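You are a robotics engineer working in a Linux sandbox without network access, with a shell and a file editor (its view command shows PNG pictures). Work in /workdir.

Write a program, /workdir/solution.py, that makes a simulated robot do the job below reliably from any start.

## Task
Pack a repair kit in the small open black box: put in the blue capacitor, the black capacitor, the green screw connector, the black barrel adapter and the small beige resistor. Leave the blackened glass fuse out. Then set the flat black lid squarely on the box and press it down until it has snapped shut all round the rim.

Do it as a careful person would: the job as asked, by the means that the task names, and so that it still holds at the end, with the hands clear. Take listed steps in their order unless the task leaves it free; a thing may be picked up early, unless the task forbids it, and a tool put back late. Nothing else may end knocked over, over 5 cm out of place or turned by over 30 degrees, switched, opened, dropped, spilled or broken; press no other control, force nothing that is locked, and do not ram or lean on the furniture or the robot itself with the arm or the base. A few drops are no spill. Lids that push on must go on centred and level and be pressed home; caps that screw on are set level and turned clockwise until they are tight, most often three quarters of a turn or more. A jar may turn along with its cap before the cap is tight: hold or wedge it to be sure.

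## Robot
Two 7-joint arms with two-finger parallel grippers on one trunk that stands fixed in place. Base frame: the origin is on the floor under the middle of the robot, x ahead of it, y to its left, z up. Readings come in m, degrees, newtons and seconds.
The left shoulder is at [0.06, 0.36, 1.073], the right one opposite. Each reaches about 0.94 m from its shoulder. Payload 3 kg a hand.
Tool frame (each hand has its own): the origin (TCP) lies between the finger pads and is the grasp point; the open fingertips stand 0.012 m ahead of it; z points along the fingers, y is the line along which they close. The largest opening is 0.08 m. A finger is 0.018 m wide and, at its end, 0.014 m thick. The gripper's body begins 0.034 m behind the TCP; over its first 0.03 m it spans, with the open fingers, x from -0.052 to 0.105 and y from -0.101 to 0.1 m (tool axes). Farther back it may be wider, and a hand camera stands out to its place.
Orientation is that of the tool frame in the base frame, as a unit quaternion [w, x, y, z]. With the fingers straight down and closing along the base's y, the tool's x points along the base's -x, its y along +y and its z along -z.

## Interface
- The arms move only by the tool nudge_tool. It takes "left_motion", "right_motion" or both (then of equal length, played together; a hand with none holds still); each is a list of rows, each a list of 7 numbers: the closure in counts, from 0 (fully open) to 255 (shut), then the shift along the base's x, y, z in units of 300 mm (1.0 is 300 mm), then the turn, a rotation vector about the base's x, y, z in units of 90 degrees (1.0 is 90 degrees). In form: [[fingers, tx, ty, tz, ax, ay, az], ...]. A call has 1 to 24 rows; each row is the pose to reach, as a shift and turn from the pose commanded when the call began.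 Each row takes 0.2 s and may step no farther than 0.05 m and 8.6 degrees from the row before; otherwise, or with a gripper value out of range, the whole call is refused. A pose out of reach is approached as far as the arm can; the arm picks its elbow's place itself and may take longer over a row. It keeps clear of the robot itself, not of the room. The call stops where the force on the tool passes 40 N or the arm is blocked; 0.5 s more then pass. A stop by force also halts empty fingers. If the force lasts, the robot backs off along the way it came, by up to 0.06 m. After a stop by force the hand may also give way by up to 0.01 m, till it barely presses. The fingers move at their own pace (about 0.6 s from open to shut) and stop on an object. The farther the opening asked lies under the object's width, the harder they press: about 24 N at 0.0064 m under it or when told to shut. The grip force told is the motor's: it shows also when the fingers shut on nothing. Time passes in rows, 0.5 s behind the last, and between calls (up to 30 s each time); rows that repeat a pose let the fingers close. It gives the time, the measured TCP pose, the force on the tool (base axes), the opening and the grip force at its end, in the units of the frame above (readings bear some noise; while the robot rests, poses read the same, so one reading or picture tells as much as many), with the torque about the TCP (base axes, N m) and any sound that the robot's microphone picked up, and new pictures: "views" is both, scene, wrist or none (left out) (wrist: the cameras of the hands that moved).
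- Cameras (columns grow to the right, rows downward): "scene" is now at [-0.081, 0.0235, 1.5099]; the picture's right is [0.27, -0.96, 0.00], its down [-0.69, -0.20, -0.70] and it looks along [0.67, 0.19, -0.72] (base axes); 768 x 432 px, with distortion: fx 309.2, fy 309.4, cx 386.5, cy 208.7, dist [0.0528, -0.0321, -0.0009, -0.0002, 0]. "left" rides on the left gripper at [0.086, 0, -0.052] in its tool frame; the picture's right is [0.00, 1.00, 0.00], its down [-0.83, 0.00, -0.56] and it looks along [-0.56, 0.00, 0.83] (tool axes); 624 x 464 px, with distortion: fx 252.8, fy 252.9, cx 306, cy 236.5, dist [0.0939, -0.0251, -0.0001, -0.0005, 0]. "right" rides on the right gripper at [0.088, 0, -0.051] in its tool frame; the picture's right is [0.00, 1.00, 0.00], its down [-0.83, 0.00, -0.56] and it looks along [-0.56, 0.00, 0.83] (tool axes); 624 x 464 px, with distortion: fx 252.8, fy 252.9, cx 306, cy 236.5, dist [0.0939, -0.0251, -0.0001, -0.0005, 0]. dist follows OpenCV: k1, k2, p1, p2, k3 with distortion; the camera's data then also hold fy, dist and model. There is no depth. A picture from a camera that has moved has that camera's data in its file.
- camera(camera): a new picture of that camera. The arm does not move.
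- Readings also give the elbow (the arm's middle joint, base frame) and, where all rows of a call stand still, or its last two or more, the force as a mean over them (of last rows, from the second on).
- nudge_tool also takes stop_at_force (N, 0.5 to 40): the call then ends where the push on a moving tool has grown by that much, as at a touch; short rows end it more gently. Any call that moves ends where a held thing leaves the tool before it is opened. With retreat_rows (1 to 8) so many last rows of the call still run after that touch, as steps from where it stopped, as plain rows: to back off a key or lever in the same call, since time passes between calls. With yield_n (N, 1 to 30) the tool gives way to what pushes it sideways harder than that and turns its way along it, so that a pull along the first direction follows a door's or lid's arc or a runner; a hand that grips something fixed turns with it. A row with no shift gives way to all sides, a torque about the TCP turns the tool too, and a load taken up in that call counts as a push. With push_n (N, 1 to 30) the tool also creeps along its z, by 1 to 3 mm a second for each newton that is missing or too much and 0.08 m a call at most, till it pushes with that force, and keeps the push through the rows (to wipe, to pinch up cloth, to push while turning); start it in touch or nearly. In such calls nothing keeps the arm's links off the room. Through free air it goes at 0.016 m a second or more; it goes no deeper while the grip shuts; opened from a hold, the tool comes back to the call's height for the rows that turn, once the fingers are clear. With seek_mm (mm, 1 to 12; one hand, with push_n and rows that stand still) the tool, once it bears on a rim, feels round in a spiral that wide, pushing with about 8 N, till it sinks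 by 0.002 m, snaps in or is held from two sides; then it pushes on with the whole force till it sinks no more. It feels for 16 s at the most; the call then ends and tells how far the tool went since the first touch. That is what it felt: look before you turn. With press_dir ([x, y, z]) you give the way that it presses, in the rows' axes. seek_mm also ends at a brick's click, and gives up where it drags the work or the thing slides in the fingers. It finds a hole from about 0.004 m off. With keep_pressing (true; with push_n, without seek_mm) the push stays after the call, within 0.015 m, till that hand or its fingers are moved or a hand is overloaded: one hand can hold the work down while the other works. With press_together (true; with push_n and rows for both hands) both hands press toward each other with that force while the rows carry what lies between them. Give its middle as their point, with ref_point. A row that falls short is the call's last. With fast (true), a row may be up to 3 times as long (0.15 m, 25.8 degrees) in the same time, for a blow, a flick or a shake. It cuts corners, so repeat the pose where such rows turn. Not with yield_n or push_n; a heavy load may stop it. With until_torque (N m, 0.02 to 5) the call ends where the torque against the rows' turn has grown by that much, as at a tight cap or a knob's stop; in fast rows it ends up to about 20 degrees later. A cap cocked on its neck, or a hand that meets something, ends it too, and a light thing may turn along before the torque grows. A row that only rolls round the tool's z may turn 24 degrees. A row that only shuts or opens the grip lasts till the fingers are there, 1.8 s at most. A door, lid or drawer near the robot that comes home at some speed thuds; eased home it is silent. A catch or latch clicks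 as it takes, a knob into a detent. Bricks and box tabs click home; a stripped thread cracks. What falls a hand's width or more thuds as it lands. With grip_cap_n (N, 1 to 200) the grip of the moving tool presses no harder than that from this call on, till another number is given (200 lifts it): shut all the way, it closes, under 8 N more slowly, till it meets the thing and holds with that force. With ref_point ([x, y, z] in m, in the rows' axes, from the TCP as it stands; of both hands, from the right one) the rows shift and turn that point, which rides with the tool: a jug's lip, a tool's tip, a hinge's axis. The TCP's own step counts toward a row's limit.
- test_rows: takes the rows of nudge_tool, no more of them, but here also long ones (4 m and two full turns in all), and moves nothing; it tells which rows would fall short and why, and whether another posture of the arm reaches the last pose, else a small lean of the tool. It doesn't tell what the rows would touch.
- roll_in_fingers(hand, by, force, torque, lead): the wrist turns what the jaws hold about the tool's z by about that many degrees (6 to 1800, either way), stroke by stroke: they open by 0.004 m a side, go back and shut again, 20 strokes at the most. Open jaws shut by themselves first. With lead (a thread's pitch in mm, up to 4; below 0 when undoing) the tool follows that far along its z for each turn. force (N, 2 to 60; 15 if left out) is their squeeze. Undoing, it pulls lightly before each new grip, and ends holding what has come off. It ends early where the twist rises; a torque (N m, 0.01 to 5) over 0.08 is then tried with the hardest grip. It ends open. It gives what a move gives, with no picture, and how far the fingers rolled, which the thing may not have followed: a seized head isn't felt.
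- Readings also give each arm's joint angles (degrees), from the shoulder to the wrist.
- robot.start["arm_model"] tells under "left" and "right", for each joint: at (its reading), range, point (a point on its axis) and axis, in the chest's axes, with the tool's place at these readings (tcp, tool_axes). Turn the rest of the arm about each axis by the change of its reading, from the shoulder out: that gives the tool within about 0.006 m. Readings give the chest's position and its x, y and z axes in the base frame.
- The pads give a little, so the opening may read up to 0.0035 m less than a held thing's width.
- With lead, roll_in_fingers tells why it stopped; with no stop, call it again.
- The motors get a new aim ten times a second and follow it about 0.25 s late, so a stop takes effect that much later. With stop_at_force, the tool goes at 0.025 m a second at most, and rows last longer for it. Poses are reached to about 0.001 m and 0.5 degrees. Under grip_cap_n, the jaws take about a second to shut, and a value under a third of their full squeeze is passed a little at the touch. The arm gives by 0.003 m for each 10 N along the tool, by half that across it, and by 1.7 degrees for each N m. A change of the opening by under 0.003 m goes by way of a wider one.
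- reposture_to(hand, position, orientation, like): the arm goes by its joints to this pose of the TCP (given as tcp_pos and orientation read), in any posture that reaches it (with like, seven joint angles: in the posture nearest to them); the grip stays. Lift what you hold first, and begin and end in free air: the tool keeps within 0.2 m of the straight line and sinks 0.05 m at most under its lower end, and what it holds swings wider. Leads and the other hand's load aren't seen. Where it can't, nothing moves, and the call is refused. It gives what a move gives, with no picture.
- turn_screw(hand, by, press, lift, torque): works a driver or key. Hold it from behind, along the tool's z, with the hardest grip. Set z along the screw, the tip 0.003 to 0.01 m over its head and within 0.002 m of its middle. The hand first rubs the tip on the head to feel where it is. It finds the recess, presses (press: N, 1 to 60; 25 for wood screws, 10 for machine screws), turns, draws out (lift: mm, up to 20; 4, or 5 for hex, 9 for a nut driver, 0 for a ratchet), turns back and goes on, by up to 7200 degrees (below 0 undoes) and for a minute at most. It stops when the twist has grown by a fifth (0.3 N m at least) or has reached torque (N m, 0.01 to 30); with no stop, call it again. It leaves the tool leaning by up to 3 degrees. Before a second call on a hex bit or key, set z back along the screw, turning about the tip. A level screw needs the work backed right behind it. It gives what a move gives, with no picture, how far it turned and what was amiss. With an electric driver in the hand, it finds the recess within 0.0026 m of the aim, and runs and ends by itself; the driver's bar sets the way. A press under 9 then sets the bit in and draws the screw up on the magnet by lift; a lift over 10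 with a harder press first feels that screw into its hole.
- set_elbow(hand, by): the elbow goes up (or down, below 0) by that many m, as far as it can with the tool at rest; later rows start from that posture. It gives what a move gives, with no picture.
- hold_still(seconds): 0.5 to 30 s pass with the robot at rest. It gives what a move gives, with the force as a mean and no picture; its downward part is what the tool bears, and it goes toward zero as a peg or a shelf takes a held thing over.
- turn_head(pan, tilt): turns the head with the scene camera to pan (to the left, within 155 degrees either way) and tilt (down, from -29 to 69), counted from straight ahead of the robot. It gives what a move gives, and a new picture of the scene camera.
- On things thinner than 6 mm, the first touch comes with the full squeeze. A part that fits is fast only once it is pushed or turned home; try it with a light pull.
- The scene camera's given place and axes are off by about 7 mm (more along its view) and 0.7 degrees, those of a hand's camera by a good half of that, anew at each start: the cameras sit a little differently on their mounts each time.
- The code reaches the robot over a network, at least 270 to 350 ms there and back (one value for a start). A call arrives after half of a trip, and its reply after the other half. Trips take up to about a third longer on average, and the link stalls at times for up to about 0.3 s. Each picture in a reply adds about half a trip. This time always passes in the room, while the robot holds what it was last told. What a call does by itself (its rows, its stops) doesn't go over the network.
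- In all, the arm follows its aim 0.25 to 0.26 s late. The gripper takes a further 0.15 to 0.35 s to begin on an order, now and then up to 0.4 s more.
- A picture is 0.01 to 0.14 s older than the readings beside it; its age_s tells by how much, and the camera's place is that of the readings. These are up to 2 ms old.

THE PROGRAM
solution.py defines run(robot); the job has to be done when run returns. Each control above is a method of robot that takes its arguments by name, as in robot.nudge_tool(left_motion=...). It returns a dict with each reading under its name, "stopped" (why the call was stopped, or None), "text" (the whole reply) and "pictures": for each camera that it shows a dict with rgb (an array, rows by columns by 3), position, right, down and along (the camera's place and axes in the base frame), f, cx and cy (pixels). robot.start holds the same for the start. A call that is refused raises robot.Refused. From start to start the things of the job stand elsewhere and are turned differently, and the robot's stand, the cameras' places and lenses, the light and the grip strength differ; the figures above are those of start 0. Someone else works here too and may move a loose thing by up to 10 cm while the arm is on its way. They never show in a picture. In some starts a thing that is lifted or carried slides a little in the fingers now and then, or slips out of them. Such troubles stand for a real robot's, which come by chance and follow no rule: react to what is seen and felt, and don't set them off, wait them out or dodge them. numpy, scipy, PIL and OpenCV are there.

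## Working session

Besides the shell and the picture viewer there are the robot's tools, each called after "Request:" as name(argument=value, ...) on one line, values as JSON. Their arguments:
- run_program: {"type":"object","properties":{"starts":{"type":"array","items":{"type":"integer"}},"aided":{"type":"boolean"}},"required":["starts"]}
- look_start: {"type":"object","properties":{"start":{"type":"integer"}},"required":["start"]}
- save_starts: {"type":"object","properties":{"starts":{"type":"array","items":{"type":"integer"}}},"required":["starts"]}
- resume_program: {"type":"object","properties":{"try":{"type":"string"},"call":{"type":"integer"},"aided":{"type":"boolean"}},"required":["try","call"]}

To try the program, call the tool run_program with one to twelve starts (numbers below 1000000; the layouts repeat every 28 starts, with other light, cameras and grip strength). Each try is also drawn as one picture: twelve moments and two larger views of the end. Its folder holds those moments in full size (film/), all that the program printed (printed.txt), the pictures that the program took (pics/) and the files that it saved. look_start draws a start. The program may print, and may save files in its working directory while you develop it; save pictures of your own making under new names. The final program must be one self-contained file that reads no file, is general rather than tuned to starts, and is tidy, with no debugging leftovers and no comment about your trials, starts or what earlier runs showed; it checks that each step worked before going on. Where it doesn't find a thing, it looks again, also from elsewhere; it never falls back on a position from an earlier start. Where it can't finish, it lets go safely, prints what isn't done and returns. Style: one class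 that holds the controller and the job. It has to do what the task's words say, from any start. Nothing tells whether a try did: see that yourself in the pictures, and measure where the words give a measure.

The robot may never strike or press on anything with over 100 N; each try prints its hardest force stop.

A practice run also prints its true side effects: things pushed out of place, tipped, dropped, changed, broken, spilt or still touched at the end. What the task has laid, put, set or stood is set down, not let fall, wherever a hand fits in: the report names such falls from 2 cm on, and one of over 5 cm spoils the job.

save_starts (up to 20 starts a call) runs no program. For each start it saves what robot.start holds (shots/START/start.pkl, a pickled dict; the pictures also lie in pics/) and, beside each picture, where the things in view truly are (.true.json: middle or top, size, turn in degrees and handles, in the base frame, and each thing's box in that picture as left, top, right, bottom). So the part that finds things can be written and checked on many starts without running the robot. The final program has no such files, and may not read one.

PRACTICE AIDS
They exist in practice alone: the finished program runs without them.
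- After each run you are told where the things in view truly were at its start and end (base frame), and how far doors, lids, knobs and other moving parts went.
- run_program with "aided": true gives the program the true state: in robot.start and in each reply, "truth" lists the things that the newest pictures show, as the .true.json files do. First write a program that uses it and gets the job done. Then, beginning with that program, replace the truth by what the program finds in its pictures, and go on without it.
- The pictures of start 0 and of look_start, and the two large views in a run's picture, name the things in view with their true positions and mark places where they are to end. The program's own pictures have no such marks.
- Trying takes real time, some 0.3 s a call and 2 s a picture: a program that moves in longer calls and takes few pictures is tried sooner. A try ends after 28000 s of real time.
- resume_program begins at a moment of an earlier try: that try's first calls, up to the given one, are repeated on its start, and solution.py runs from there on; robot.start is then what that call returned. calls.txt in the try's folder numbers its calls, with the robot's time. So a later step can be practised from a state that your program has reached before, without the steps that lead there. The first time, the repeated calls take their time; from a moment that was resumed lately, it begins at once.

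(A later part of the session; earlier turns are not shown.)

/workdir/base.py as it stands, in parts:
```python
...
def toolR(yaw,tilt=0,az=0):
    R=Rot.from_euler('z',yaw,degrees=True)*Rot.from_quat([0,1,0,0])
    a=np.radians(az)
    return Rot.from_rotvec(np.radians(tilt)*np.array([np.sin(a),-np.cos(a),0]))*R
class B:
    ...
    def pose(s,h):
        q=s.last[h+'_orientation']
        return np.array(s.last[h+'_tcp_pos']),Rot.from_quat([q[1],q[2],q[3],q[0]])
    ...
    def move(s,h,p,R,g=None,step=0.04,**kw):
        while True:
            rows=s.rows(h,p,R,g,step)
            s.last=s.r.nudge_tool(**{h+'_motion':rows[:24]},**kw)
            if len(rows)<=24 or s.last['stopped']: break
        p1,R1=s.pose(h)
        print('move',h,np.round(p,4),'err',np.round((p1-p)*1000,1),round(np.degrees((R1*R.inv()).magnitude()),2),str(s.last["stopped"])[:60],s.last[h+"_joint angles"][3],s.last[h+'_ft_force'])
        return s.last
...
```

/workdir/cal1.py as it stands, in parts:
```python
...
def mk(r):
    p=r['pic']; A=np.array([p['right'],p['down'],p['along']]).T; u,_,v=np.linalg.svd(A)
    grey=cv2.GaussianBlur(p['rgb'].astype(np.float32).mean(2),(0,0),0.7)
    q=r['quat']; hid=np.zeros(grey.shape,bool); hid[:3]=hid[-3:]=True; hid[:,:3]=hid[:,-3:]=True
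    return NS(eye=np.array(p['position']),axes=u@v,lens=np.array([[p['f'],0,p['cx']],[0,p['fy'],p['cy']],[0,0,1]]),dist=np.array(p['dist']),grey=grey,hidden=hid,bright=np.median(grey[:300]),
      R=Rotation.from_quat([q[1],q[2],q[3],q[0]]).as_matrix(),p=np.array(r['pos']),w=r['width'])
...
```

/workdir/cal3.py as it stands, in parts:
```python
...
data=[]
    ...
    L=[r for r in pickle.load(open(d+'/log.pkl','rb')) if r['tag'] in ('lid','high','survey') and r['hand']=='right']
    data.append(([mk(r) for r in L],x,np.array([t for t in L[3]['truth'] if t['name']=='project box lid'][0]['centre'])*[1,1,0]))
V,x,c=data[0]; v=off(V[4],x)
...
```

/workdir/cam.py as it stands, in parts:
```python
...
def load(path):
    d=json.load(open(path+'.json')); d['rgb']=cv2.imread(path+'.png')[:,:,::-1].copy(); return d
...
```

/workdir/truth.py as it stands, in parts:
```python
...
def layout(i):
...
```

```bash
cd /workdir; python3 - <<'E'
s=open('cal3.py').read()
s=s.replace("data.append(([mk(r) for r in L],","""S=pickle.load(open('shots/'+d.split('start')[1]+'/start.pkl','rb')); v0=mk(dict(pic=S['pictures']['right'],quat=S['right_orientation'],pos=S['right_tcp_pos'],width=0))
    def mk2(r):
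        v=mk(r); v.R=v.axes@v0.axes.T@v0.R; v.p=v.eye+v.axes@v0.axes.T@(v0.p-v0.eye); return v
    data.append(([mk2(r) for r in L],""")
open('cal3.py','w').write(s)
E
python3 cal3.py | tail -n +9
```

```text
1.2807822748922306 6690
1.3296371325620653 6634
1.0620777569626847 6675
1.04426877945037 6665
1.084010444573768 6552
1.0417995117528835 6660
1.088919907797347 6501
1.0463652796969245 6661
[[[9.0, 9.5, 9.0], [9.0, -1.1, 8.8], [-4.0, -1.3, 8.3], [-9.0, 0.9, 9.4], [-9.0, 0.7, -0.6], [-9.0, 0.5, -5.9], [-9.0, 8.5, -6.3], [9.0, 9.6, -5.8]], [[9.0, 9.6, 8.9], [9.0, -1.0, 8.7], [-4.0, 1.0, 11.9], [-9.0, 0.8, 10.9], [-9.0, 0.7, -0.6], [-9.0, 0.5, -6.0], [-9.0, 8.7, -6.2], [9.0, 9.9, -5.4]]]
0.002 0.6730215005946566
[ 0.1  0.2 -0.2] [ 0.34  0.13 -0.1 ] 0.88 0.93 [ 0.1  0.2 -0.1] (0.6,-0.5,0.2) (-0.3,-1.1,0.2) (-0.6,0.5,0.4) (-1.2,0.5,0.3) 
[-0.3  1.1  0.3] [ 0.52  0.16 -0.11] 0.91 0.93 [-0.1 -0.1  0. ] (0.2,0.1,0.2) (-0.2,-0.4,0.0) (0.1,0.1,0.2) (-0.7,-0.1,0.1) 
[ 0.6  0.7 -0.3] [ 0.21 -0.03  0.13] 0.94 0.95 [-0.1  0.  -0. ] (-0.0,-0.6,0.0) (-0.6,0.2,0.0) (0.2,0.6,-0.0) (-0.3,0.6,0.1) 
[-0.2  0.5 -0.4] [0.09 0.28 0.03] 0.93 0.94 [-0.2 -0.  -0. ] (-0.3,-0.6,0.2) (-0.7,0.4,0.1) (0.4,0.6,0.2) (0.1,0.8,0.1) 
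[-0.8  0.9 -0.3] [ 0.51 -0.06  0.02] 0.92 0.93 [-0.1 -0.2  0. ] (0.6,1.0,-0.0) (0.9,-0.5,-0.0) (-0.3,-1.0,-0.0) (-1.3,-1.1,-0.0) 
[-0.2 -0.4 -1.5] [ 0.3  -0.05  0.17] 0.91 0.94 [ 0.1 -0.1 -0. ] (1.3,0.4,-0.0) (0.3,-2.3,-0.1) (-1.0,-0.3,-0.1) (-1.7,-0.4,-0.0) 
[-0.5  0.3 -0.7] [0.58 0.09 0.11] 0.92 0.44 [-0.9  0.9  2.3] (1.2,0.3,0.0) (0.1,-1.9,0.1) (-1.0,-0.4,0.0) (-1.8,-0.1,0.0) 
[-0.2  0.9  0. ] [ 0.39 -0.05  0.16] 0.93 0.94 [-0.2 -0.1  0. ] (0.0,0.2,-0.1) (0.4,0.1,0.0) (0.1,-0.4,-0.1) (-0.6,-0.2,-0.1) 
[-0.4  0.7 -0.1] [ 0.21 -0.02 -0.02] 0.86 0.92 [-0.2 -0.1  0. ] (-0.2,0.5,0.0) (0.2,0.1,-0.0) (0.5,-0.5,0.0) (-0.1,-0.6,0.0) 
[ 0.3  0.2 -0.6] [0.18 0.11 0.01] 0.93 0.85 [-0.1 -0.  -0. ] (0.1,-0.6,0.1) (-0.6,-0.6,0.0) (-0.1,0.7,0.2) (-0.6,0.7,0.2) 
0.006 0.6947604290978615
```

```bash
cd /workdir; cat > e6.py <<'E'
import io,contextlib
def run(robot):
  out=[]
  with contextlib.redirect_stdout(io.StringIO()):
    b=B(robot); Z=np.array([0,0,1.])
    for h,s in (('right',-1),('left',1)):
        b.move('left' if s<0 else 'right',[0.5,-s*0.38,0.98],toolR(0))
        for p,yaw in (((0.60,-0.2),0),((0.60,-0.2),90),((0.79,-0.28),90)) if s<0 else (((0.62,0.14),0),((0.62,0.14),-90),((0.78,0.23),-90)):
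            b.move(h,[*p,0.81],toolR(yaw),g=255);b.move(h,[*p,0.76],toolR(yaw))
            b.move(h,[*p,0.745],toolR(yaw),step=0.002,stop_at_force=3); z=b.pose(h)[0][2]
            r=robot.hold_still(seconds=1)
            out.append((h,round(z-0.752,4),round(r[h+'_tcp_pos'][2]-0.752,4),r[h+'_ft_force'][2],r[h+'_gripper_width']))
            b.move(h,[*p,0.81],toolR(yaw))
  print(out)
E
cat base.py e6.py > solution.py
```

```text
(no output)
```

Request:
run_program(starts=[26], aided=true)

```text
start 26: the program ran to its end; ended at 59 s after 32 calls; force stops 1, the hardest at 40 N; side effects: none; picture: runs/009_start26/film.png
truly, at the start (base frame, m): capacitor middle [0.75, 0.087, 0.748], turned 0.0 degrees; project box middle [0.719, 0.176, 0.756], turned -150.0 degrees; capacitor middle [0.84, 0.088, 0.748], turned 0.0 degrees; screw connector middle [0.828, 0.04, 0.745], turned 30.0 degrees; barrel adapter middle [0.71, -0.138, 0.746], turned 0.0 degrees; small resistor middle [0.761, 0.02, 0.744], turned -174.0 degrees; project box lid middle [0.8, -0.22, 0.744], turned 0.0 degrees; blackened fuse middle [0.93, -0.13, 0.743], turned 0.0 degrees
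truly, at the end (base frame, m): capacitor middle [0.75, 0.087, 0.748], turned 0.0 degrees; project box middle [0.719, 0.176, 0.756], turned -150.0 degrees; capacitor middle [0.84, 0.088, 0.748], turned 0.0 degrees; screw connector middle [0.828, 0.04, 0.745], turned 30.0 degrees; barrel adapter middle [0.71, -0.138, 0.746], turned 0.0 degrees; small resistor middle [0.761, 0.02, 0.744], turned -174.0 degrees; microfibre cloth middle [0.811, 0.421, 0.743]; blackened fuse middle [0.93, -0.13, 0.743], turned 0.0 degrees; project box lid middle [0.8, -0.22, 0.744], turned 0.0 degrees
[('right', np.float64(0.0002), 0.0003, 0.0, 0.0), ('right', np.float64(0.0001), 0.0001, 0.6, 0.0), ('right', np.float64(0.0004), 0.0004, 0.1, 0.0), ('left', np.float64(0.0004), 0.0004, 0.2, 0.0), ('left', np.float64(0.0003), 0.0003, -0.4, 0.0), ('left', np.float64(0.0004), 0.0004, 0.3, 0.0)]
```

```bash
cd /workdir && ls && cat src/10_geo.py && cat base.py && cat truth.py && nproc && free -g
```

```text
base.py
cal1.py
cal2.py
cal3.py
cam.py
dump.py
e1.py
e2.py
e3.py
e4.py
e5.py
e6.py
mont.py
pics
runs
sheet.py
shots
solution.py
src
start0
tmp
truth.py
    # ------------------------------------------------------------------ geometry

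    @staticmethod
    def turn(yaw, pitch=0.0, roll=0.0):
        """Rotation matrix from degrees about z, then the new y, then the new x."""
        return Rotation.from_euler("ZYX", [yaw, pitch, roll], degrees=True).as_matrix()

    @staticmethod
    def cuboid(xs, ys, zs):
        """All combinations of the given coordinates, as points."""
        return np.array(list(product(xs, ys, zs)), float)

    @staticmethod
    def project(view, points):
        """Pixels of base-frame points."""
        q = (points - view.eye) @ view.axes
        n = q[..., :2] / np.maximum(q[..., 2:], 1e-3)
        k1, k2, p1, p2, k3 = view.dist
        r2 = np.minimum((n * n).sum(-1, keepdims=True), 2.6)
        n = (n * (1 + r2 * (k1 + r2 * (k2 + r2 * k3)) + 2 * (n @ [p2, p1])[..., None])
             + r2 * [p2, p1])
        return n * view.lens.diagonal()[:2] + view.lens[:2, 2]

    @staticmethod
    def unproject(view, pixels, z):
        """Points at height z that the pixels show."""
        flat = np.asarray(pixels, float).reshape(-1, 1, 2)
        n = cv2.undistortPoints(flat, view.lens, view.dist)[:, 0]
        rays = np.c_[n, np.ones(len(n))] @ view.axes.T
        return view.eye + rays * ((z - view.eye[2]) / np.minimum(rays[:, 2:], -1e-3))

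    @staticmethod
    def outline(view, points, spacing=0.003):
        """Points along the outline of a convex body as a view sees it, and their directions."""
        q = (points - view.eye) @ view.axes
        flat = q[:, :2] / np.maximum(q[:, 2:], 1e-3)
        ring = points[cv2.convexHull(flat.astype(np.float32), returnPoints=False)[:, 0]]
        spots, ways = [], []
        for a, b in zip(ring, np.roll(ring, -1, 0)):
            length = np.linalg.norm(b - a)
            count = max(1, round(length / spacing))
            spots.append(a + np.outer((np.arange(count) + 0.5) / count, b - a))
            ways.append(np.tile((b - a) / length, (count, 1)))
        return np.vstack(spots), np.vstack(ways)

    def silhouette(self, view, points, grow=0):
        """Mask of the pixels that a convex body covers, grown by some pixels."""
        mask = np.zeros(view.grey.shape, np.uint8)
        if ((points - view.eye) @ view.axes[:, 2]).min() > 0.005:
            ring = self.project(view, np.vstack([self.outline(view, points)[0]]))
            ring = np.round(np.clip(ring, -2000, 2000) * 16).astype(np.int32)
            cv2.fillPoly(mask, [ring], 1, shift=4)
            if grow:
                cv2.polylines(mask, [ring], True, 1, 2 * grow, shift=4)
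        return mask > 0

    @staticmethod
    def sample(image, pixels, outside=0.0):
        """Values of a picture at fractional pixels."""
        return ndimage.map_coordinates(image.astype(np.float32, copy=False),
                                       np.moveaxis(pixels[..., ::-1], -1, 0), order=1, cval=outside)

    def edges(self, view, points, reach, spacing):
        """Look across a dark body's expected outline for its edge in the picture.

        Gives the outline points that are in plain view, their outward directions in the
        picture, the edge pixels, and which of those are true edges.
        """
        spots, ways = self.outline(view, points, spacing)
        at = self.project(view, spots)
        along = self.project(view, spots + 1e-4 * ways) - at
        out = along[:, ::-1] * [1, -1] / (np.linalg.norm(along, axis=1, keepdims=True) + 1e-12)
        clear = self.sample(view.hidden, at, 1.0) + self.sample(view.hidden, at + 3 * out, 1.0) == 0
        spots, at, out = spots[clear], at[clear], out[clear]
        steps = np.arange(-reach - 2.5, reach + 2.6, 0.5)
        line = self.sample(view.grey, at[:, None] + steps[:, None] * out[:, None], np.nan)
        rise = np.nan_to_num(line[:, 6:-4] - line[:, 4:-6])
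        leaves_dark = line[:, :-10] < 0.6 * line[:, 10:]
        peak = np.argmax(rise * leaves_dark, 1).clip(1, rise.shape[1] - 2)
        rows = np.arange(len(at))
        a, b, c = rise[rows, peak - 1], rise[rows, peak], rise[rows, peak + 1]
        shift = steps[peak + 5] + 0.25 * np.clip((a - c) / np.minimum(a - 2 * b + c, -1e-6), -2, 2)
        found = at + shift[:, None] * out
        true = (leaves_dark[rows, peak] & (line[rows, peak + 10] > 0.45 * view.bright)
                & (self.sample(view.hidden, found, 1.0) == 0))
        return spots, out, found, true

    def align(self, sights, pivot, freedom, reaches=(12, 6, 3, 2), spacing=0.003):
        """Move dark convex bodies as one until their outlines lie on the edges seen.

        sights: pairs of a view and a body's corners. freedom: how far the shift (m) and the
        turn about the pivot (rad) may be expected to go. Gives the turn, the shift and, for
        each sight, whether each visible outline point lies on an edge.
        """
        def moved(points, x):
            return Rotation.from_rotvec(x[3:]).apply(points - pivot) + pivot + x[:3]

        freedom = np.maximum(freedom, 1e-7)
        x, hits = np.zeros(6), []
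        for reach in reaches:
            seen = []
            for view, body in sights:
                spots, out, found, true = self.edges(view, moved(body, x), reach, spacing)
                spots = Rotation.from_rotvec(-x[3:]).apply(spots - pivot - x[:3]) + pivot
                seen.append((view, spots, out, found, true))

            def gaps(y):
                return np.concatenate([((self.project(v, moved(s, y)) - f) * o).sum(1)
                                       for v, s, o, f, _ in seen])

            true = np.concatenate([s[4] for s in seen])
            gap = gaps(x)
            slope = np.array([gaps(x + 1e-6 * e) - gap for e in np.eye(6)]).T * 1e6 * freedom
            step = np.zeros(6)
            for _ in range(8):
                weight = 2 * true / (1 + ((gap + slope @ step) / (0.25 * reach)) ** 2)
                step = -np.linalg.solve(slope.T * weight @ slope + np.eye(6),
                                        slope.T * weight @ gap + x / freedom)
            x = x + step * freedom
            hits = true & (np.abs(gap + slope @ step) < 1.3)
        return Rotation.from_rotvec(x[3:]).as_matrix(), x[:3], hits

import numpy as np, cv2, pickle
from scipy.spatial.transform import Rotation as Rot
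def toolR(yaw,tilt=0,az=0):
    R=Rot.from_euler('z',yaw,degrees=True)*Rot.from_quat([0,1,0,0])
    a=np.radians(az)
    return Rot.from_rotvec(np.radians(tilt)*np.array([np.sin(a),-np.cos(a),0]))*R
class B:
    def __init__(s,robot):
        s.r=robot; s.last=robot.start; s.g={'left':0,'right':0}; s.log=[]
    def pose(s,h):
        q=s.last[h+'_orientation']
        return np.array(s.last[h+'_tcp_pos']),Rot.from_quat([q[1],q[2],q[3],q[0]])
    def rows(s,h,p,R,g=None,step=0.04,n=None):
        p0,R0=s.pose(h); d=np.array(p)-p0; rv=(R*R0.inv()).as_rotvec()
        if n is None: n=max(1,int(np.ceil(max(np.linalg.norm(d)/step,np.degrees(np.linalg.norm(rv))/8))))
        if g is not None: s.g[h]=g
        return [[s.g[h],*map(float,d*k/n/0.3),*map(float,rv*k/n/(np.pi/2))] for k in range(1,n+1)]
    def move(s,h,p,R,g=None,step=0.04,**kw):
        while True:
            rows=s.rows(h,p,R,g,step)
            s.last=s.r.nudge_tool(**{h+'_motion':rows[:24]},**kw)
            if len(rows)<=24 or s.last['stopped']: break
        p1,R1=s.pose(h)
        print('move',h,np.round(p,4),'err',np.round((p1-p)*1000,1),round(np.degrees((R1*R.inv()).magnitude()),2),str(s.last["stopped"])[:60],s.last[h+"_joint angles"][3],s.last[h+'_ft_force'])
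        return s.last
    def grip(s,h,g,**kw):
        s.g[h]=g
        s.last=s.r.nudge_tool(**{h+'_motion':[[g,0,0,0,0,0,0]]},**kw)
        print('grip',g,s.last[h+'_gripper_width'],s.last[h+'_grip_force'],s.last['stopped'])
    def shot(s,h):
        r=s.r.camera(camera=h); s.log.append((h,r)); return r
    def save(s):
        pickle.dump(s.log,open('log.pkl','wb'))
    def th(s,name,cam='scene'):
        r=s.r.camera(camera=cam)
        o=[t for t in r['truth'] if t['name']==name] if isinstance(r['truth'],list) else r['truth']
        print('truth',[(t['centre'],t['yaw'],t['tilt'],t['foot_top_z']) for t in o]); return o
    def extra(s):
        keys=('clock','left_','right_','chest','head')
        print("    >>",[l[:200] for l in s.last["text"].split("\n") if not l.startswith(keys+("right joints","left joints","stopped"))])
import json,glob,numpy as np
def layout(i):
    th={}
    for f in glob.glob(f'shots/{i}/pics/*.true.json'):
        for t in json.load(open(f))['things']:
            if 'size' in t: th[(t['name'],tuple(t['centre']))]=t
    o={}
    for k in sorted(th):
        n={'barrel adapter':'adapter','capacitor':'blue','project box':'box','project box lid':'lid','screw connector':'connector','small resistor':'resistor','blackened fuse':'fuse'}[k[0]]
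        if n=='blue' and n in o: n='black'
        o[n]=th[k]
    return o
if __name__=='__main__':
  for i in range(28):
    o=layout(i); s=f'{i:2d} '
    for n in ('box','lid','blue','black','connector','adapter','resistor'):
        c=np.array(o[n]['centre'][:2]); s+=f"{n[:4]} {np.hypot(*(c-[.06,.36]))*1000:.0f}/{np.hypot(*(c-[.06,-.36]))*1000:.0f} "
    c=np.array(o['box']['centre'][:2]); y=o['box']['yaw']
    print(s,'boxyaw rel L %.0f R %.0f'%tuple((y-np.degrees(np.arctan2(c[1]-sy,c[0]-.06))+90)%180-90 for sy in (.36,-.36)))
2
               total        used        free      shared  buff/cache   available
Mem:               3           0           3           0           0           3
Swap:              0           0           0
```

```bash
cd /workdir && cat cal1.py && cat cal3.py && cat e6.py && cat sheet.py && ls runs runs/008_start1 shots/0 shots/0/pics
```

```text
import numpy as np,cv2,pickle,glob
from itertools import product
from types import SimpleNamespace as NS
from scipy import ndimage
from scipy.spatial.transform import Rotation
from scipy.optimize import least_squares
exec('class G:\n'+open('src/10_geo.py').read()); g=G()
def mk(r):
    p=r['pic']; A=np.array([p['right'],p['down'],p['along']]).T; u,_,v=np.linalg.svd(A)
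    grey=cv2.GaussianBlur(p['rgb'].astype(np.float32).mean(2),(0,0),0.7)
    q=r['quat']; hid=np.zeros(grey.shape,bool); hid[:3]=hid[-3:]=True; hid[:,:3]=hid[:,-3:]=True
    return NS(eye=np.array(p['position']),axes=u@v,lens=np.array([[p['f'],0,p['cx']],[0,p['fy'],p['cy']],[0,0,1]]),dist=np.array(p['dist']),grey=grey,hidden=hid,bright=np.median(grey[:300]),
      R=Rotation.from_quat([q[1],q[2],q[3],q[0]]).as_matrix(),p=np.array(r['pos']),w=r['width'])
def off(v,x): 
    w=NS(**vars(v)); w.eye=v.eye+v.axes@x[:3]; w.axes=v.axes@Rotation.from_rotvec(x[3:6]).as_matrix(); return w
if __name__=='__main__':
  out=[]
  for d in sorted(glob.glob('runs/008_*')):
    L=[r for r in pickle.load(open(d+'/log.pkl','rb')) if r['tag']=='lid' or (r['tag']=='survey' and r['hand']=='right')]
    c=np.array([t for t in L[1]['truth'] if t['name']=='project box lid'][0]['centre'])*[1,1,0]
    V=[mk(r) for r in L]
    lid=g.cuboid((-.05,.05),(-.034,.034),(.74,.7442))+c
    obs=[]
    for v in V:
        R,t,h=g.align([(v,lid)],c+[0,0,.742],np.array([.01,.01,.01,.02,.02,.05]),reaches=(16,8,4,2))
        piv=c+[0,0,.742]; s,o,f,tr=g.edges(v,(lid-piv)@R.T+piv+t,2,0.002)
        s=(s-piv-t)@R+piv; k=tr&~((abs(abs(s[:,0]-c[0])-.03)<.009)&(abs(s[:,1]-c[1])>.033))&((abs(s[:,0]-c[0])<.047)|(abs(s[:,1]-c[1])<.031))
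        obs.append((v,s[k],o[k],f[k]))
    def res(x,parts=False):
        r=[((g.project(off(v,x),s+np.sign(s-c-[0,0,.742])*[x[6],x[7],0]+[x[8],x[9],0])-f)*o).sum(1) for v,s,o,f in obs]
        return r if parts else np.concatenate(r)
    x=least_squares(res,np.zeros(10),x_scale=0.001,loss='soft_l1',f_scale=0.3).x
    print(d[-7:],np.round(x[:3]*1000,1),np.round(np.degrees(x[3:6]),2),'size',np.round(x[6:8]*1000,2),'pos',np.round(x[8:]*1000,2),[round(float(np.std(r)),2) for r in res(x,True)])
    out.append((d,x))
  pickle.dump(out,open('tmp/cal.pkl','wb'))
from cal1 import *
C=pickle.load(open('tmp/cal.pkl','rb'))
def pads(v,m): return [((m[k]+[0,v.w/2,0])*[1,s,1])@v.R.T+v.p for k,s in enumerate((1,-1))]
data=[]
for d,x in C:
    L=[r for r in pickle.load(open(d+'/log.pkl','rb')) if r['tag'] in ('lid','high','survey') and r['hand']=='right']
    S=pickle.load(open('shots/'+d.split('start')[1]+'/start.pkl','rb')); v0=mk(dict(pic=S['pictures']['right'],quat=S['right_orientation'],pos=S['right_tcp_pos'],width=0))
    def mk2(r):
        v=mk(r); v.R=v.axes@v0.axes.T@v0.R; v.p=v.eye+v.axes@v0.axes.T@(v0.p-v0.eye); return v
    data.append(([mk2(r) for r in L],x,np.array([t for t in L[3]['truth'] if t['name']=='project box lid'][0]['centre'])*[1,1,0]))
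V,x,c=data[0]; v=off(V[4],x)
px=np.array([[288,88],[408,86],[434,145],[439,195],[396,288],[370,347],[273,351],[194,237]])/4+[87.5-.375,282.5-.375]
xs=[.009,.009,-.004,-.009,-.009,-.009,-.009,.009]
n=cv2.undistortPoints(px.reshape(-1,1,2),v.lens,v.dist)[:,0]; ray=np.c_[n,np.ones(8)]@v.axes.T@v.R; e=(v.eye-v.p)@v.R
m0=e+ray*((np.array(xs)-e[0])/ray[:,0])[:,None]; m0[:,1]=-m0[:,1]-v.w/2; print(np.round(m0*1000,1))
m=np.array([m0,m0])
for reach in (3,2,2,2):
  for k in (0,1):
    J=[];r=[]
    for V,x,c in data:
      for v in V[2:]:
        v=off(v,x); P=pads(v,m)[k]; s,o,f,t=g.edges(v,P,reach,0.0005)
        W=np.zeros((len(s),8)); best=np.full(len(s),9.)
        for i in range(8):
            for j in range(i+1,8):
                d=P[j]-P[i]; a=np.clip((s-P[i])@d/(d@d),0,1); er=np.linalg.norm(P[i]+a[:,None]*d-s,axis=1); b=er<best-1e-9
                W[b]=0; W[b,i]=1-a[b]; W[b,j]=a[b]; best[b]=er[b]
        def e(dm):
            m2=m.copy(); m2[k,:,1:]+=dm.reshape(8,2); return ((g.project(v,W@pads(v,m2)[k])-f)*o).sum(1)[t]
        r.append(e(np.zeros(16))); J.append(np.array([(e(1e-6*q)-r[-1])*1e6 for q in np.eye(16)]).T)
    r=np.concatenate(r); J=np.vstack(J)
    m[k,:,1:]+=least_squares(lambda d:np.r_[r+J@d,d/0.0001],np.zeros(16),x_scale=1e-3,loss='soft_l1',f_scale=0.7).x.reshape(8,2)
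    print(np.median(abs(r)),len(r))
print(np.round(m*1000,1).tolist()); np.save('tmp/pads.npy',m)
def padcal(v,rs):
    R,t,h=g.align([(v,P) for P in pads(v,m)],v.eye,np.array([.005]*3+[rs]*3),reaches=(24,16,10,6,3,2,2),spacing=0.0005)
    return np.r_[-t@R@v.axes, Rotation.from_matrix(v.axes.T@R.T@v.axes).as_rotvec()],h.mean()
for rs in (0.002,0.006):
  E=[]
  for V,x,c in data:
    y,h=padcal(V[4],rs); y2,h2=padcal(V[1],rs); s=f'{np.round((y-x[:6])[:3]*1000,1)} {np.round(np.degrees((y-x[:6])[3:]),2)} {h:.2f} {h2:.2f} {np.round((y-y2)[:3]*1000,1)} '
    lid=g.cuboid((-.0497,.0497),(-.0337,.0337),(.74,.7442))+c+[x[8],x[9],0]
    for v in V[2:]:
        R,t,h=g.align([(off(v,y),lid)],c+[0,0,.742],np.array([.01,.01,0,0,0,.05]))
        s+=f'({t[0]*1000:.1f},{t[1]*1000:.1f},{np.degrees(R[1,0]):.1f}) '; E.append(t[:2])
    if rs>0.004: print(s)
  print(rs,np.std(E)*1000)
import io,contextlib
def run(robot):
  out=[]
  with contextlib.redirect_stdout(io.StringIO()):
    b=B(robot); Z=np.array([0,0,1.])
    for h,s in (('right',-1),('left',1)):
        b.move('left' if s<0 else 'right',[0.5,-s*0.38,0.98],toolR(0))
        for p,yaw in (((0.60,-0.2),0),((0.60,-0.2),90),((0.79,-0.28),90)) if s<0 else (((0.62,0.14),0),((0.62,0.14),-90),((0.78,0.23),-90)):
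            b.move(h,[*p,0.81],toolR(yaw),g=255);b.move(h,[*p,0.76],toolR(yaw))
            b.move(h,[*p,0.745],toolR(yaw),step=0.002,stop_at_force=3); z=b.pose(h)[0][2]
            r=robot.hold_still(seconds=1)
            out.append((h,round(z-0.752,4),round(r[h+'_tcp_pos'][2]-0.752,4),r[h+'_ft_force'][2],r[h+'_gripper_width']))
            b.move(h,[*p,0.81],toolR(yaw))
  print(out)
import sys,cv2,numpy as np,glob,os
# sheet.py out cols scale gamma files...
out=sys.argv[1]; cols=int(sys.argv[2]); sc=float(sys.argv[3]); gam=float(sys.argv[4]); fs=sys.argv[5:]
ims=[]
for f in fs:
    im=cv2.imread(f); im=cv2.resize(im,(int(624*sc),int(464*sc)),interpolation=cv2.INTER_AREA if sc<1 else cv2.INTER_CUBIC)
    im=(255*(im/255.)**gam).astype(np.uint8)
    cv2.putText(im,os.path.basename(f)[:-4],(5,18),0,0.55,(0,255,255),1); ims.append(im)
while len(ims)%cols: ims.append(np.zeros_like(ims[0]))
cv2.imwrite(out,np.vstack([np.hstack(ims[r:r+cols]) for r in range(0,len(ims),cols)]))
runs:
003_start0
004_start19
005_start47
006_start22
007_start4
008_start1
008_start11
008_start13
008_start16
008_start24
008_start26
008_start3
008_start5
008_start7
008_start8
009_start26

runs/008_start1:
calls.txt
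film
film.png
log.pkl
pics
printed.txt
solution.py

shots/0:
pics
start.pkl

shots/0/pics:
000_left.json
000_left.png
000_left.true.json
000_right.json
000_right.png
000_right.true.json
000_scene.json
000_scene.png
000_scene.true.json
```

View /workdir/start0/pics/000_scene.png

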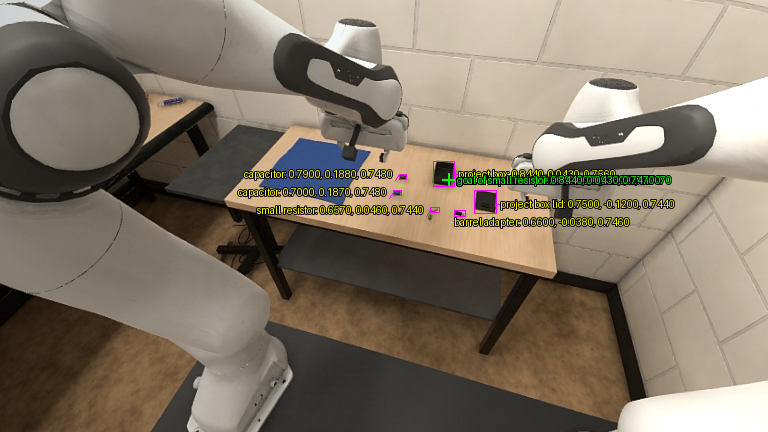

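```bash
cd /workdir && ls runs/008_start1/pics | head -80; cat runs/009_start26/calls.txt | cut -c1-200; python3 -c "
import pickle
L=pickle.load(open('runs/008_start1/log.pkl','rb'))
for r in L: print(r['hand'],r['tag'],r['pos'],r['quat'],r['width'])
print(L[0]['truth'])
S=pickle.load(open('shots/0/start.pkl','rb'))
print(S.keys()); print(S['arm_model']); print({k:v for k,v in S['pictures']['left'].items() if k!='rgb'})
"; python3 - <<'E'
import sys; sys.path.insert(0,'/workdir')
from truth import *
for i in range(28):
    o=layout(i)
    print(i,' '.join(f"{n[:4]}({o[n]['centre'][0]:.3f},{o[n]['centre'][1]:.3f},{o[n]['yaw']:.0f})" for n in ('box','connector','resistor','blue','lid') if n in o))
E
```

```text
000_left.json
000_left.png
000_right.json
000_right.png
000_scene.json
000_scene.png
004_right.json
004_right.png
006_right.json
006_right.png
009_right.json
009_right.png
011_right.json
011_right.png
014_right.json
014_right.png
016_right.json
016_right.png
018_right.json
018_right.png
023_left.json
023_left.png
025_left.json
025_left.png
028_left.json
028_left.png
030_left.json
030_left.png
032_left.json
032_left.png
035_left.json
035_left.png
038_left.json
038_left.png
1 1.9 s nudge_tool
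2 4.3 s nudge_tool
3 5.5 s nudge_tool
4 7.6 s nudge_tool
5 9.4 s hold_still
6 10.6 s nudge_tool
7 13.8 s nudge_tool
8 15.1 s nudge_tool
9 17.1 s nudge_tool
10 18.9 s hold_still
11 20.2 s nudge_tool
12 22.2 s nudge_tool
13 23.4 s nudge_tool
14 25.5 s nudge_tool
15 27.4 s hold_still
16 28.6 s nudge_tool
17 31.9 s nudge_tool
18 34.4 s nudge_tool
19 35.6 s nudge_tool
20 37.7 s nudge_tool
21 39.6 s hold_still
22 41.0 s nudge_tool
23 44.2 s nudge_tool
24 45.5 s nudge_tool
25 47.6 s nudge_tool
26 49.4 s hold_still
27 50.7 s nudge_tool
28 52.5 s nudge_tool
29 53.9 s nudge_tool
30 55.9 s nudge_tool
31 57.8 s hold_still
32 59.0 s nudge_tool
right high [0.6201, -0.1499, 0.9803] [0.0, 0.709, -0.705, -0.001] 0.0802
right survey [0.6996, -0.0997, 0.9793] [-0.002, 0.956, 0.0, 0.292] 0.0802
right lid [0.7507, -0.1704, 0.7999] [0.002, 1.0, -0.003, -0.001] 0.0802
right lid [0.7499, -0.1697, 0.8003] [-0.001, -0.707, 0.708, -0.004] 0.0802
right lid [0.7502, -0.1705, 0.7997] [0.003, 0.0, 1.0, 0.003] 0.0802
right lid [0.7497, -0.1692, 0.8708] [-0.002, -0.003, 1.0, -0.004] 0.0802
right adapter [0.6611, -0.0882, 0.7991] [0.001, 0.476, 0.879, 0.003] 0.0298
left high [0.6198, 0.1994, 0.9797] [-0.002, 0.708, 0.706, 0.0] 0.08
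left survey [0.7, 0.1697, 0.98] [0.001, 0.957, 0.001, 0.291] 0.08
left screw connector [0.5489, 0.2499, 0.8106] [0.004, 0.916, 0.401, 0.003] 0.0301
left small resistor [0.6287, 0.1142, 0.8093] [-0.006, 0.995, -0.097, 0.0] 0.0301
left cap0 [0.7003, 0.1354, 0.8103] [0.004, 0.999, 0.037, 0.0] 0.0301
left cap1 [0.7899, 0.1384, 0.81] [-0.001, 0.678, 0.735, -0.004] 0.0301
left project box [0.8669, 0.096, 0.8102] [0.096, 0.967, 0.083, 0.223] 0.0301
[{'name': 'capacitor', 'centre': [0.7, 0.137, 0.748], 'size': [0.016, 0.016, 0.025], 'yaw': 0.0, 'tilt': 90, 'foot_top_z': [0.738, 0.758]}, {'name': 'project box', 'centre': [0.867, 0.095, 0.756], 'size': [0.1, 0.068, 0.033], 'yaw': -82.0, 'tilt': 0, 'foot_top_z': [0.74, 0.773]}, {'name': 'capacitor', 'centre': [0.79, 0.138, 0.748], 'size': [0.016, 0.016, 0.025], 'yaw': 0.0, 'tilt': 90, 'foot_top_z': [0.738, 0.758]}, {'name': 'screw connector', 'centre': [0.549, 0.25, 0.745], 'size': [0.016, 0.01, 0.011], 'yaw': 162.0, 'tilt': 0, 'foot_top_z': [0.74, 0.751]}, {'name': 'barrel adapter', 'centre': [0.66, -0.088, 0.746], 'size': [0.013, 0.013, 0.036], 'yaw': 0.0, 'tilt': 90, 'foot_top_z': [0.739, 0.754]}, {'name': 'small resistor', 'centre': [0.629, 0.113, 0.744], 'size': [0.034, 0.009, 0.009], 'yaw': 150.0, 'tilt': 0, 'foot_top_z': [0.74, 0.749]}, {'name': 'project box lid', 'centre': [0.75, -0.17, 0.744], 'size': [0.1, 0.068, 0.009], 'yaw': 0.0, 'tilt': 0, 'foot_top_z': [0.74, 0.749]}, {'name': 'blackened fuse', 'centre': [0.88, -0.08, 0.743], 'size': [0.006, 0.006, 0.032], 'yaw': 0.0, 'tilt': 90, 'foot_top_z': [0.739, 0.747]}, {'name': 'microfibre cloth', 'centre': [0.761, 0.471, 0.743], 'corners': [[0.923, 0.626, 0.744], [0.6, 0.628, 0.743], [0.591, 0.305, 0.743], [0.915, 0.303, 0.743]], 'top_z': 0.745}]
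dict_keys(['stopped', 'text', 'clock', 'left_tcp_pos', 'left_orientation', 'left_ft_force', 'left_ft_torque', 'left_gripper_width', 'left_grip_force', 'left_joint angles', 'left_elbow', 'right_tcp_pos', 'right_orientation', 'right_ft_force', 'right_ft_torque', 'right_gripper_width', 'right_grip_force', 'right_joint angles', 'right_elbow', 'chest position', 'chest axes', 'head pan, tilt', 'pictures', 'arm_model'])
{'left': {'at': [8.57, -13.91, 7.79, 137.23, 2.23, 56.59, 14.9], 'range': [[-164.0, 164.0], [-99.0, 99.0], [-164.0, 164.0], [6.0, 174.0], [-164.0, 164.0], [-33.0, 179.0], [-209.0, 119.0]], 'point': [[0.06, 0.36, 0.0], [0.06, 0.36, 0.0], [-0.0151, 0.3713, 0.3067], [0.0617, 0.3484, 0.3264], [0.4145, 0.2513, 0.1837], [0.4145, 0.2513, 0.1837], [0.4995, 0.2287, 0.0767]], 'axis': [[0.0, 0.0, -1.0], [0.1489, 0.9888, 0.0], [0.2378, -0.0358, -0.9707], [0.2776, 0.9601, 0.0326], [-0.8066, 0.2145, 0.5508], [0.2571, 0.9664, 0.0001], [0.0001, -0.0001, 1.0]], 'slides': [False, False, False, False, False, False, False], 'tcp': [0.4995, 0.2287, -0.0233], 'tool_axes': [[-1.0, -0.0001, 0.0001], [-0.0001, 1.0, 0.0001], [-0.0001, 0.0001, -1.0]]}, 'right': {'at': [13.35, -8.27, 5.32, 140.3, 1.03, 47.94, 17.92], 'range': [[-164.0, 164.0], [-99.0, 99.0], [-164.0, 164.0], [6.0, 174.0], [-164.0, 164.0], [-33.0, 179.0], [-209.0, 119.0]], 'point': [[0.06, -0.36, 0.0], [0.06, -0.36, 0.0], [0.0158, -0.3705, 0.3127], [0.0931, -0.3443, 0.3245], [0.4165, -0.2381, 0.1285], [0.4165, -0.2381, 0.1285], [0.5002, -0.211, 0.0215]], 'axis': [[0.0, 0.0, 1.0], [-0.231, 0.973, 0.0], [-0.14, -0.0332, 0.9896], [-0.3192, 0.9476, -0.0133], [0.7064, 0.2285, -0.6699], [-0.3077, 0.9515, 0.0001], [0.0001, 0.0001, -1.0]], 'slides': [False, False, False, False, False, False, False], 'tcp': [0.5002, -0.211, -0.0785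], 'tool_axes': [[-1.0, 0.0, -0.0001], [0.0, 1.0, 0.0001], [0.0001, 0.0001, -1.0]]}}
{'position': array([0.4139, 0.2292, 1.1018]), 'right': array([-4.e-04,  1.e+00,  3.e-04]), 'down': array([8.273e-01, 1.000e-04, 5.617e-01]), 'along': array([ 5.617e-01,  5.000e-04, -8.273e-01]), 'f': 252.8, 'cx': 306.0, 'cy': 236.5, 'fy': 252.9, 'dist': array([ 0.0939, -0.0251, -0.0001, -0.0005,  0.    ]), 'model': 'radial', 'age_s': 0.033}
0 box(0.844,0.043,-178) conn(0.618,0.054,4) resi(0.657,0.046,-44) blue(0.700,0.187,0) lid(0.750,-0.120,0)
1 box(0.867,0.095,-82) conn(0.549,0.250,162) resi(0.629,0.113,150) blue(0.700,0.137,0) lid(0.750,-0.170,0)
2 box(0.756,-0.032,172) conn(0.720,0.195,133) resi(0.628,0.082,98) blue(0.700,0.137,0) lid(0.750,-0.170,0)
3 box(0.617,0.059,-21) conn(0.689,0.213,52) resi(0.815,0.169,-100) blue(0.700,0.087,0) lid(0.750,-0.220,0)
4 box(0.566,-0.040,-175) conn(0.797,0.234,89) resi(0.645,0.212,79) blue(0.700,0.187,0) lid(0.750,-0.120,0)
5 box(0.676,0.267,170) conn(0.531,0.088,79) resi(0.866,0.203,119) blue(0.700,0.187,0) lid(0.750,-0.120,0)
6 box(0.614,-0.092,-41) conn(0.823,-0.041,2) resi(0.583,0.295,-39) blue(0.750,0.137,0) lid(0.800,-0.170,0)
7 box(0.804,0.011,-115) conn(0.706,-0.030,-178) resi(0.921,0.259,166) blue(0.700,0.187,0) lid(0.750,-0.120,0)
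8 box(0.583,-0.014,111) conn(0.631,0.119,49) resi(0.741,0.286,13) blue(0.700,0.137,0) lid(0.750,-0.170,0)
9 box(0.749,0.087,-143) conn(0.709,0.300,90) resi(0.588,0.080,-39) blue(0.700,0.187,0) lid(0.750,-0.120,0)
10 box(0.858,0.035,107) conn(0.810,0.245,-39) resi(0.690,0.213,-116) blue(0.750,0.137,0) lid(0.800,-0.170,0)
11 box(0.801,0.018,-41) conn(0.530,0.224,-70) resi(0.709,0.190,48) blue(0.700,0.137,0) lid(0.750,-0.170,0)
12 box(0.812,-0.025,-172) conn(0.609,0.222,-39) resi(0.778,0.202,-71) blue(0.700,0.087,0) lid(0.750,-0.220,0)
13 box(0.749,0.005,-157) conn(0.872,0.109,36) resi(0.594,0.217,57) blue(0.700,0.087,0) lid(0.750,-0.220,0)
14 box(0.578,0.028,108) conn(0.777,0.025,0) resi(0.537,0.201,0) blue(0.700,0.137,0) lid(0.750,-0.170,0)
15 box(0.753,0.057,95) conn(0.600,0.264,119) resi(0.541,0.350,-66) blue(0.700,0.137,0) lid(0.750,-0.170,0)
16 box(0.745,-0.064,-130) conn(0.593,0.242,-117) resi(0.716,0.248,135) blue(0.700,0.137,0) lid(0.750,-0.170,0)
17 box(0.603,-0.005,171) conn(0.658,-0.101,177) resi(0.668,0.186,163) blue(0.750,0.187,0) lid(0.800,-0.120,0)
18 box(0.769,0.033,-13) conn(0.695,-0.054,-19) resi(0.799,0.234,-166) blue(0.700,0.137,0) lid(0.750,-0.170,0)
19 box(0.702,0.050,-2) conn(0.830,0.088,21) resi(0.743,0.290,-172) blue(0.700,0.137,0) lid(0.750,-0.170,0)
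20 box(0.617,0.026,-39) conn(0.704,-0.046,174) resi(0.644,0.218,-8) blue(0.750,0.087,0) lid(0.800,-0.220,0)
21 box(0.758,0.100,-56) conn(0.755,-0.045,-76) resi(0.557,0.304,-131) blue(0.700,0.187,0) lid(0.750,-0.120,0)
22 box(0.918,0.072,-22) conn(0.610,-0.073,-88) resi(0.823,0.198,-21) blue(0.700,0.137,0) lid(0.750,-0.170,0)
23 box(0.717,0.043,179) conn(0.682,0.301,-105) resi(0.768,0.226,178) blue(0.750,0.187,0) lid(0.800,-0.120,0)
24 box(0.615,-0.053,-145) conn(0.594,0.267,-63) resi(0.950,0.249,130) blue(0.750,0.187,0) lid(0.800,-0.120,0)
25 box(0.682,-0.001,-47) conn(0.716,0.165,59) resi(0.918,0.207,15) blue(0.700,0.087,0) lid(0.750,-0.220,0)
26 box(0.719,0.176,-150) conn(0.828,0.040,30) resi(0.761,0.020,-174) blue(0.750,0.087,0) lid(0.800,-0.220,0)
27 box(0.876,0.081,82) conn(0.825,-0.061,49) resi(0.714,0.327,-25) blue(0.700,0.187,0) lid(0.750,-0.120,0)
```

```bash
cd /workdir && python3 sheet.py tmp/s1.png 3 1 1 runs/008_start{1,7,13}/pics/006_right.png runs/008_start{1,7,13}/pics/025_left.png; python3 sheet.py tmp/s2.png 3 1 1 runs/008_start1/pics/{018_right,028_left,030_left,032_left,035_left,038_left}.png
```

```text
(no output)
```

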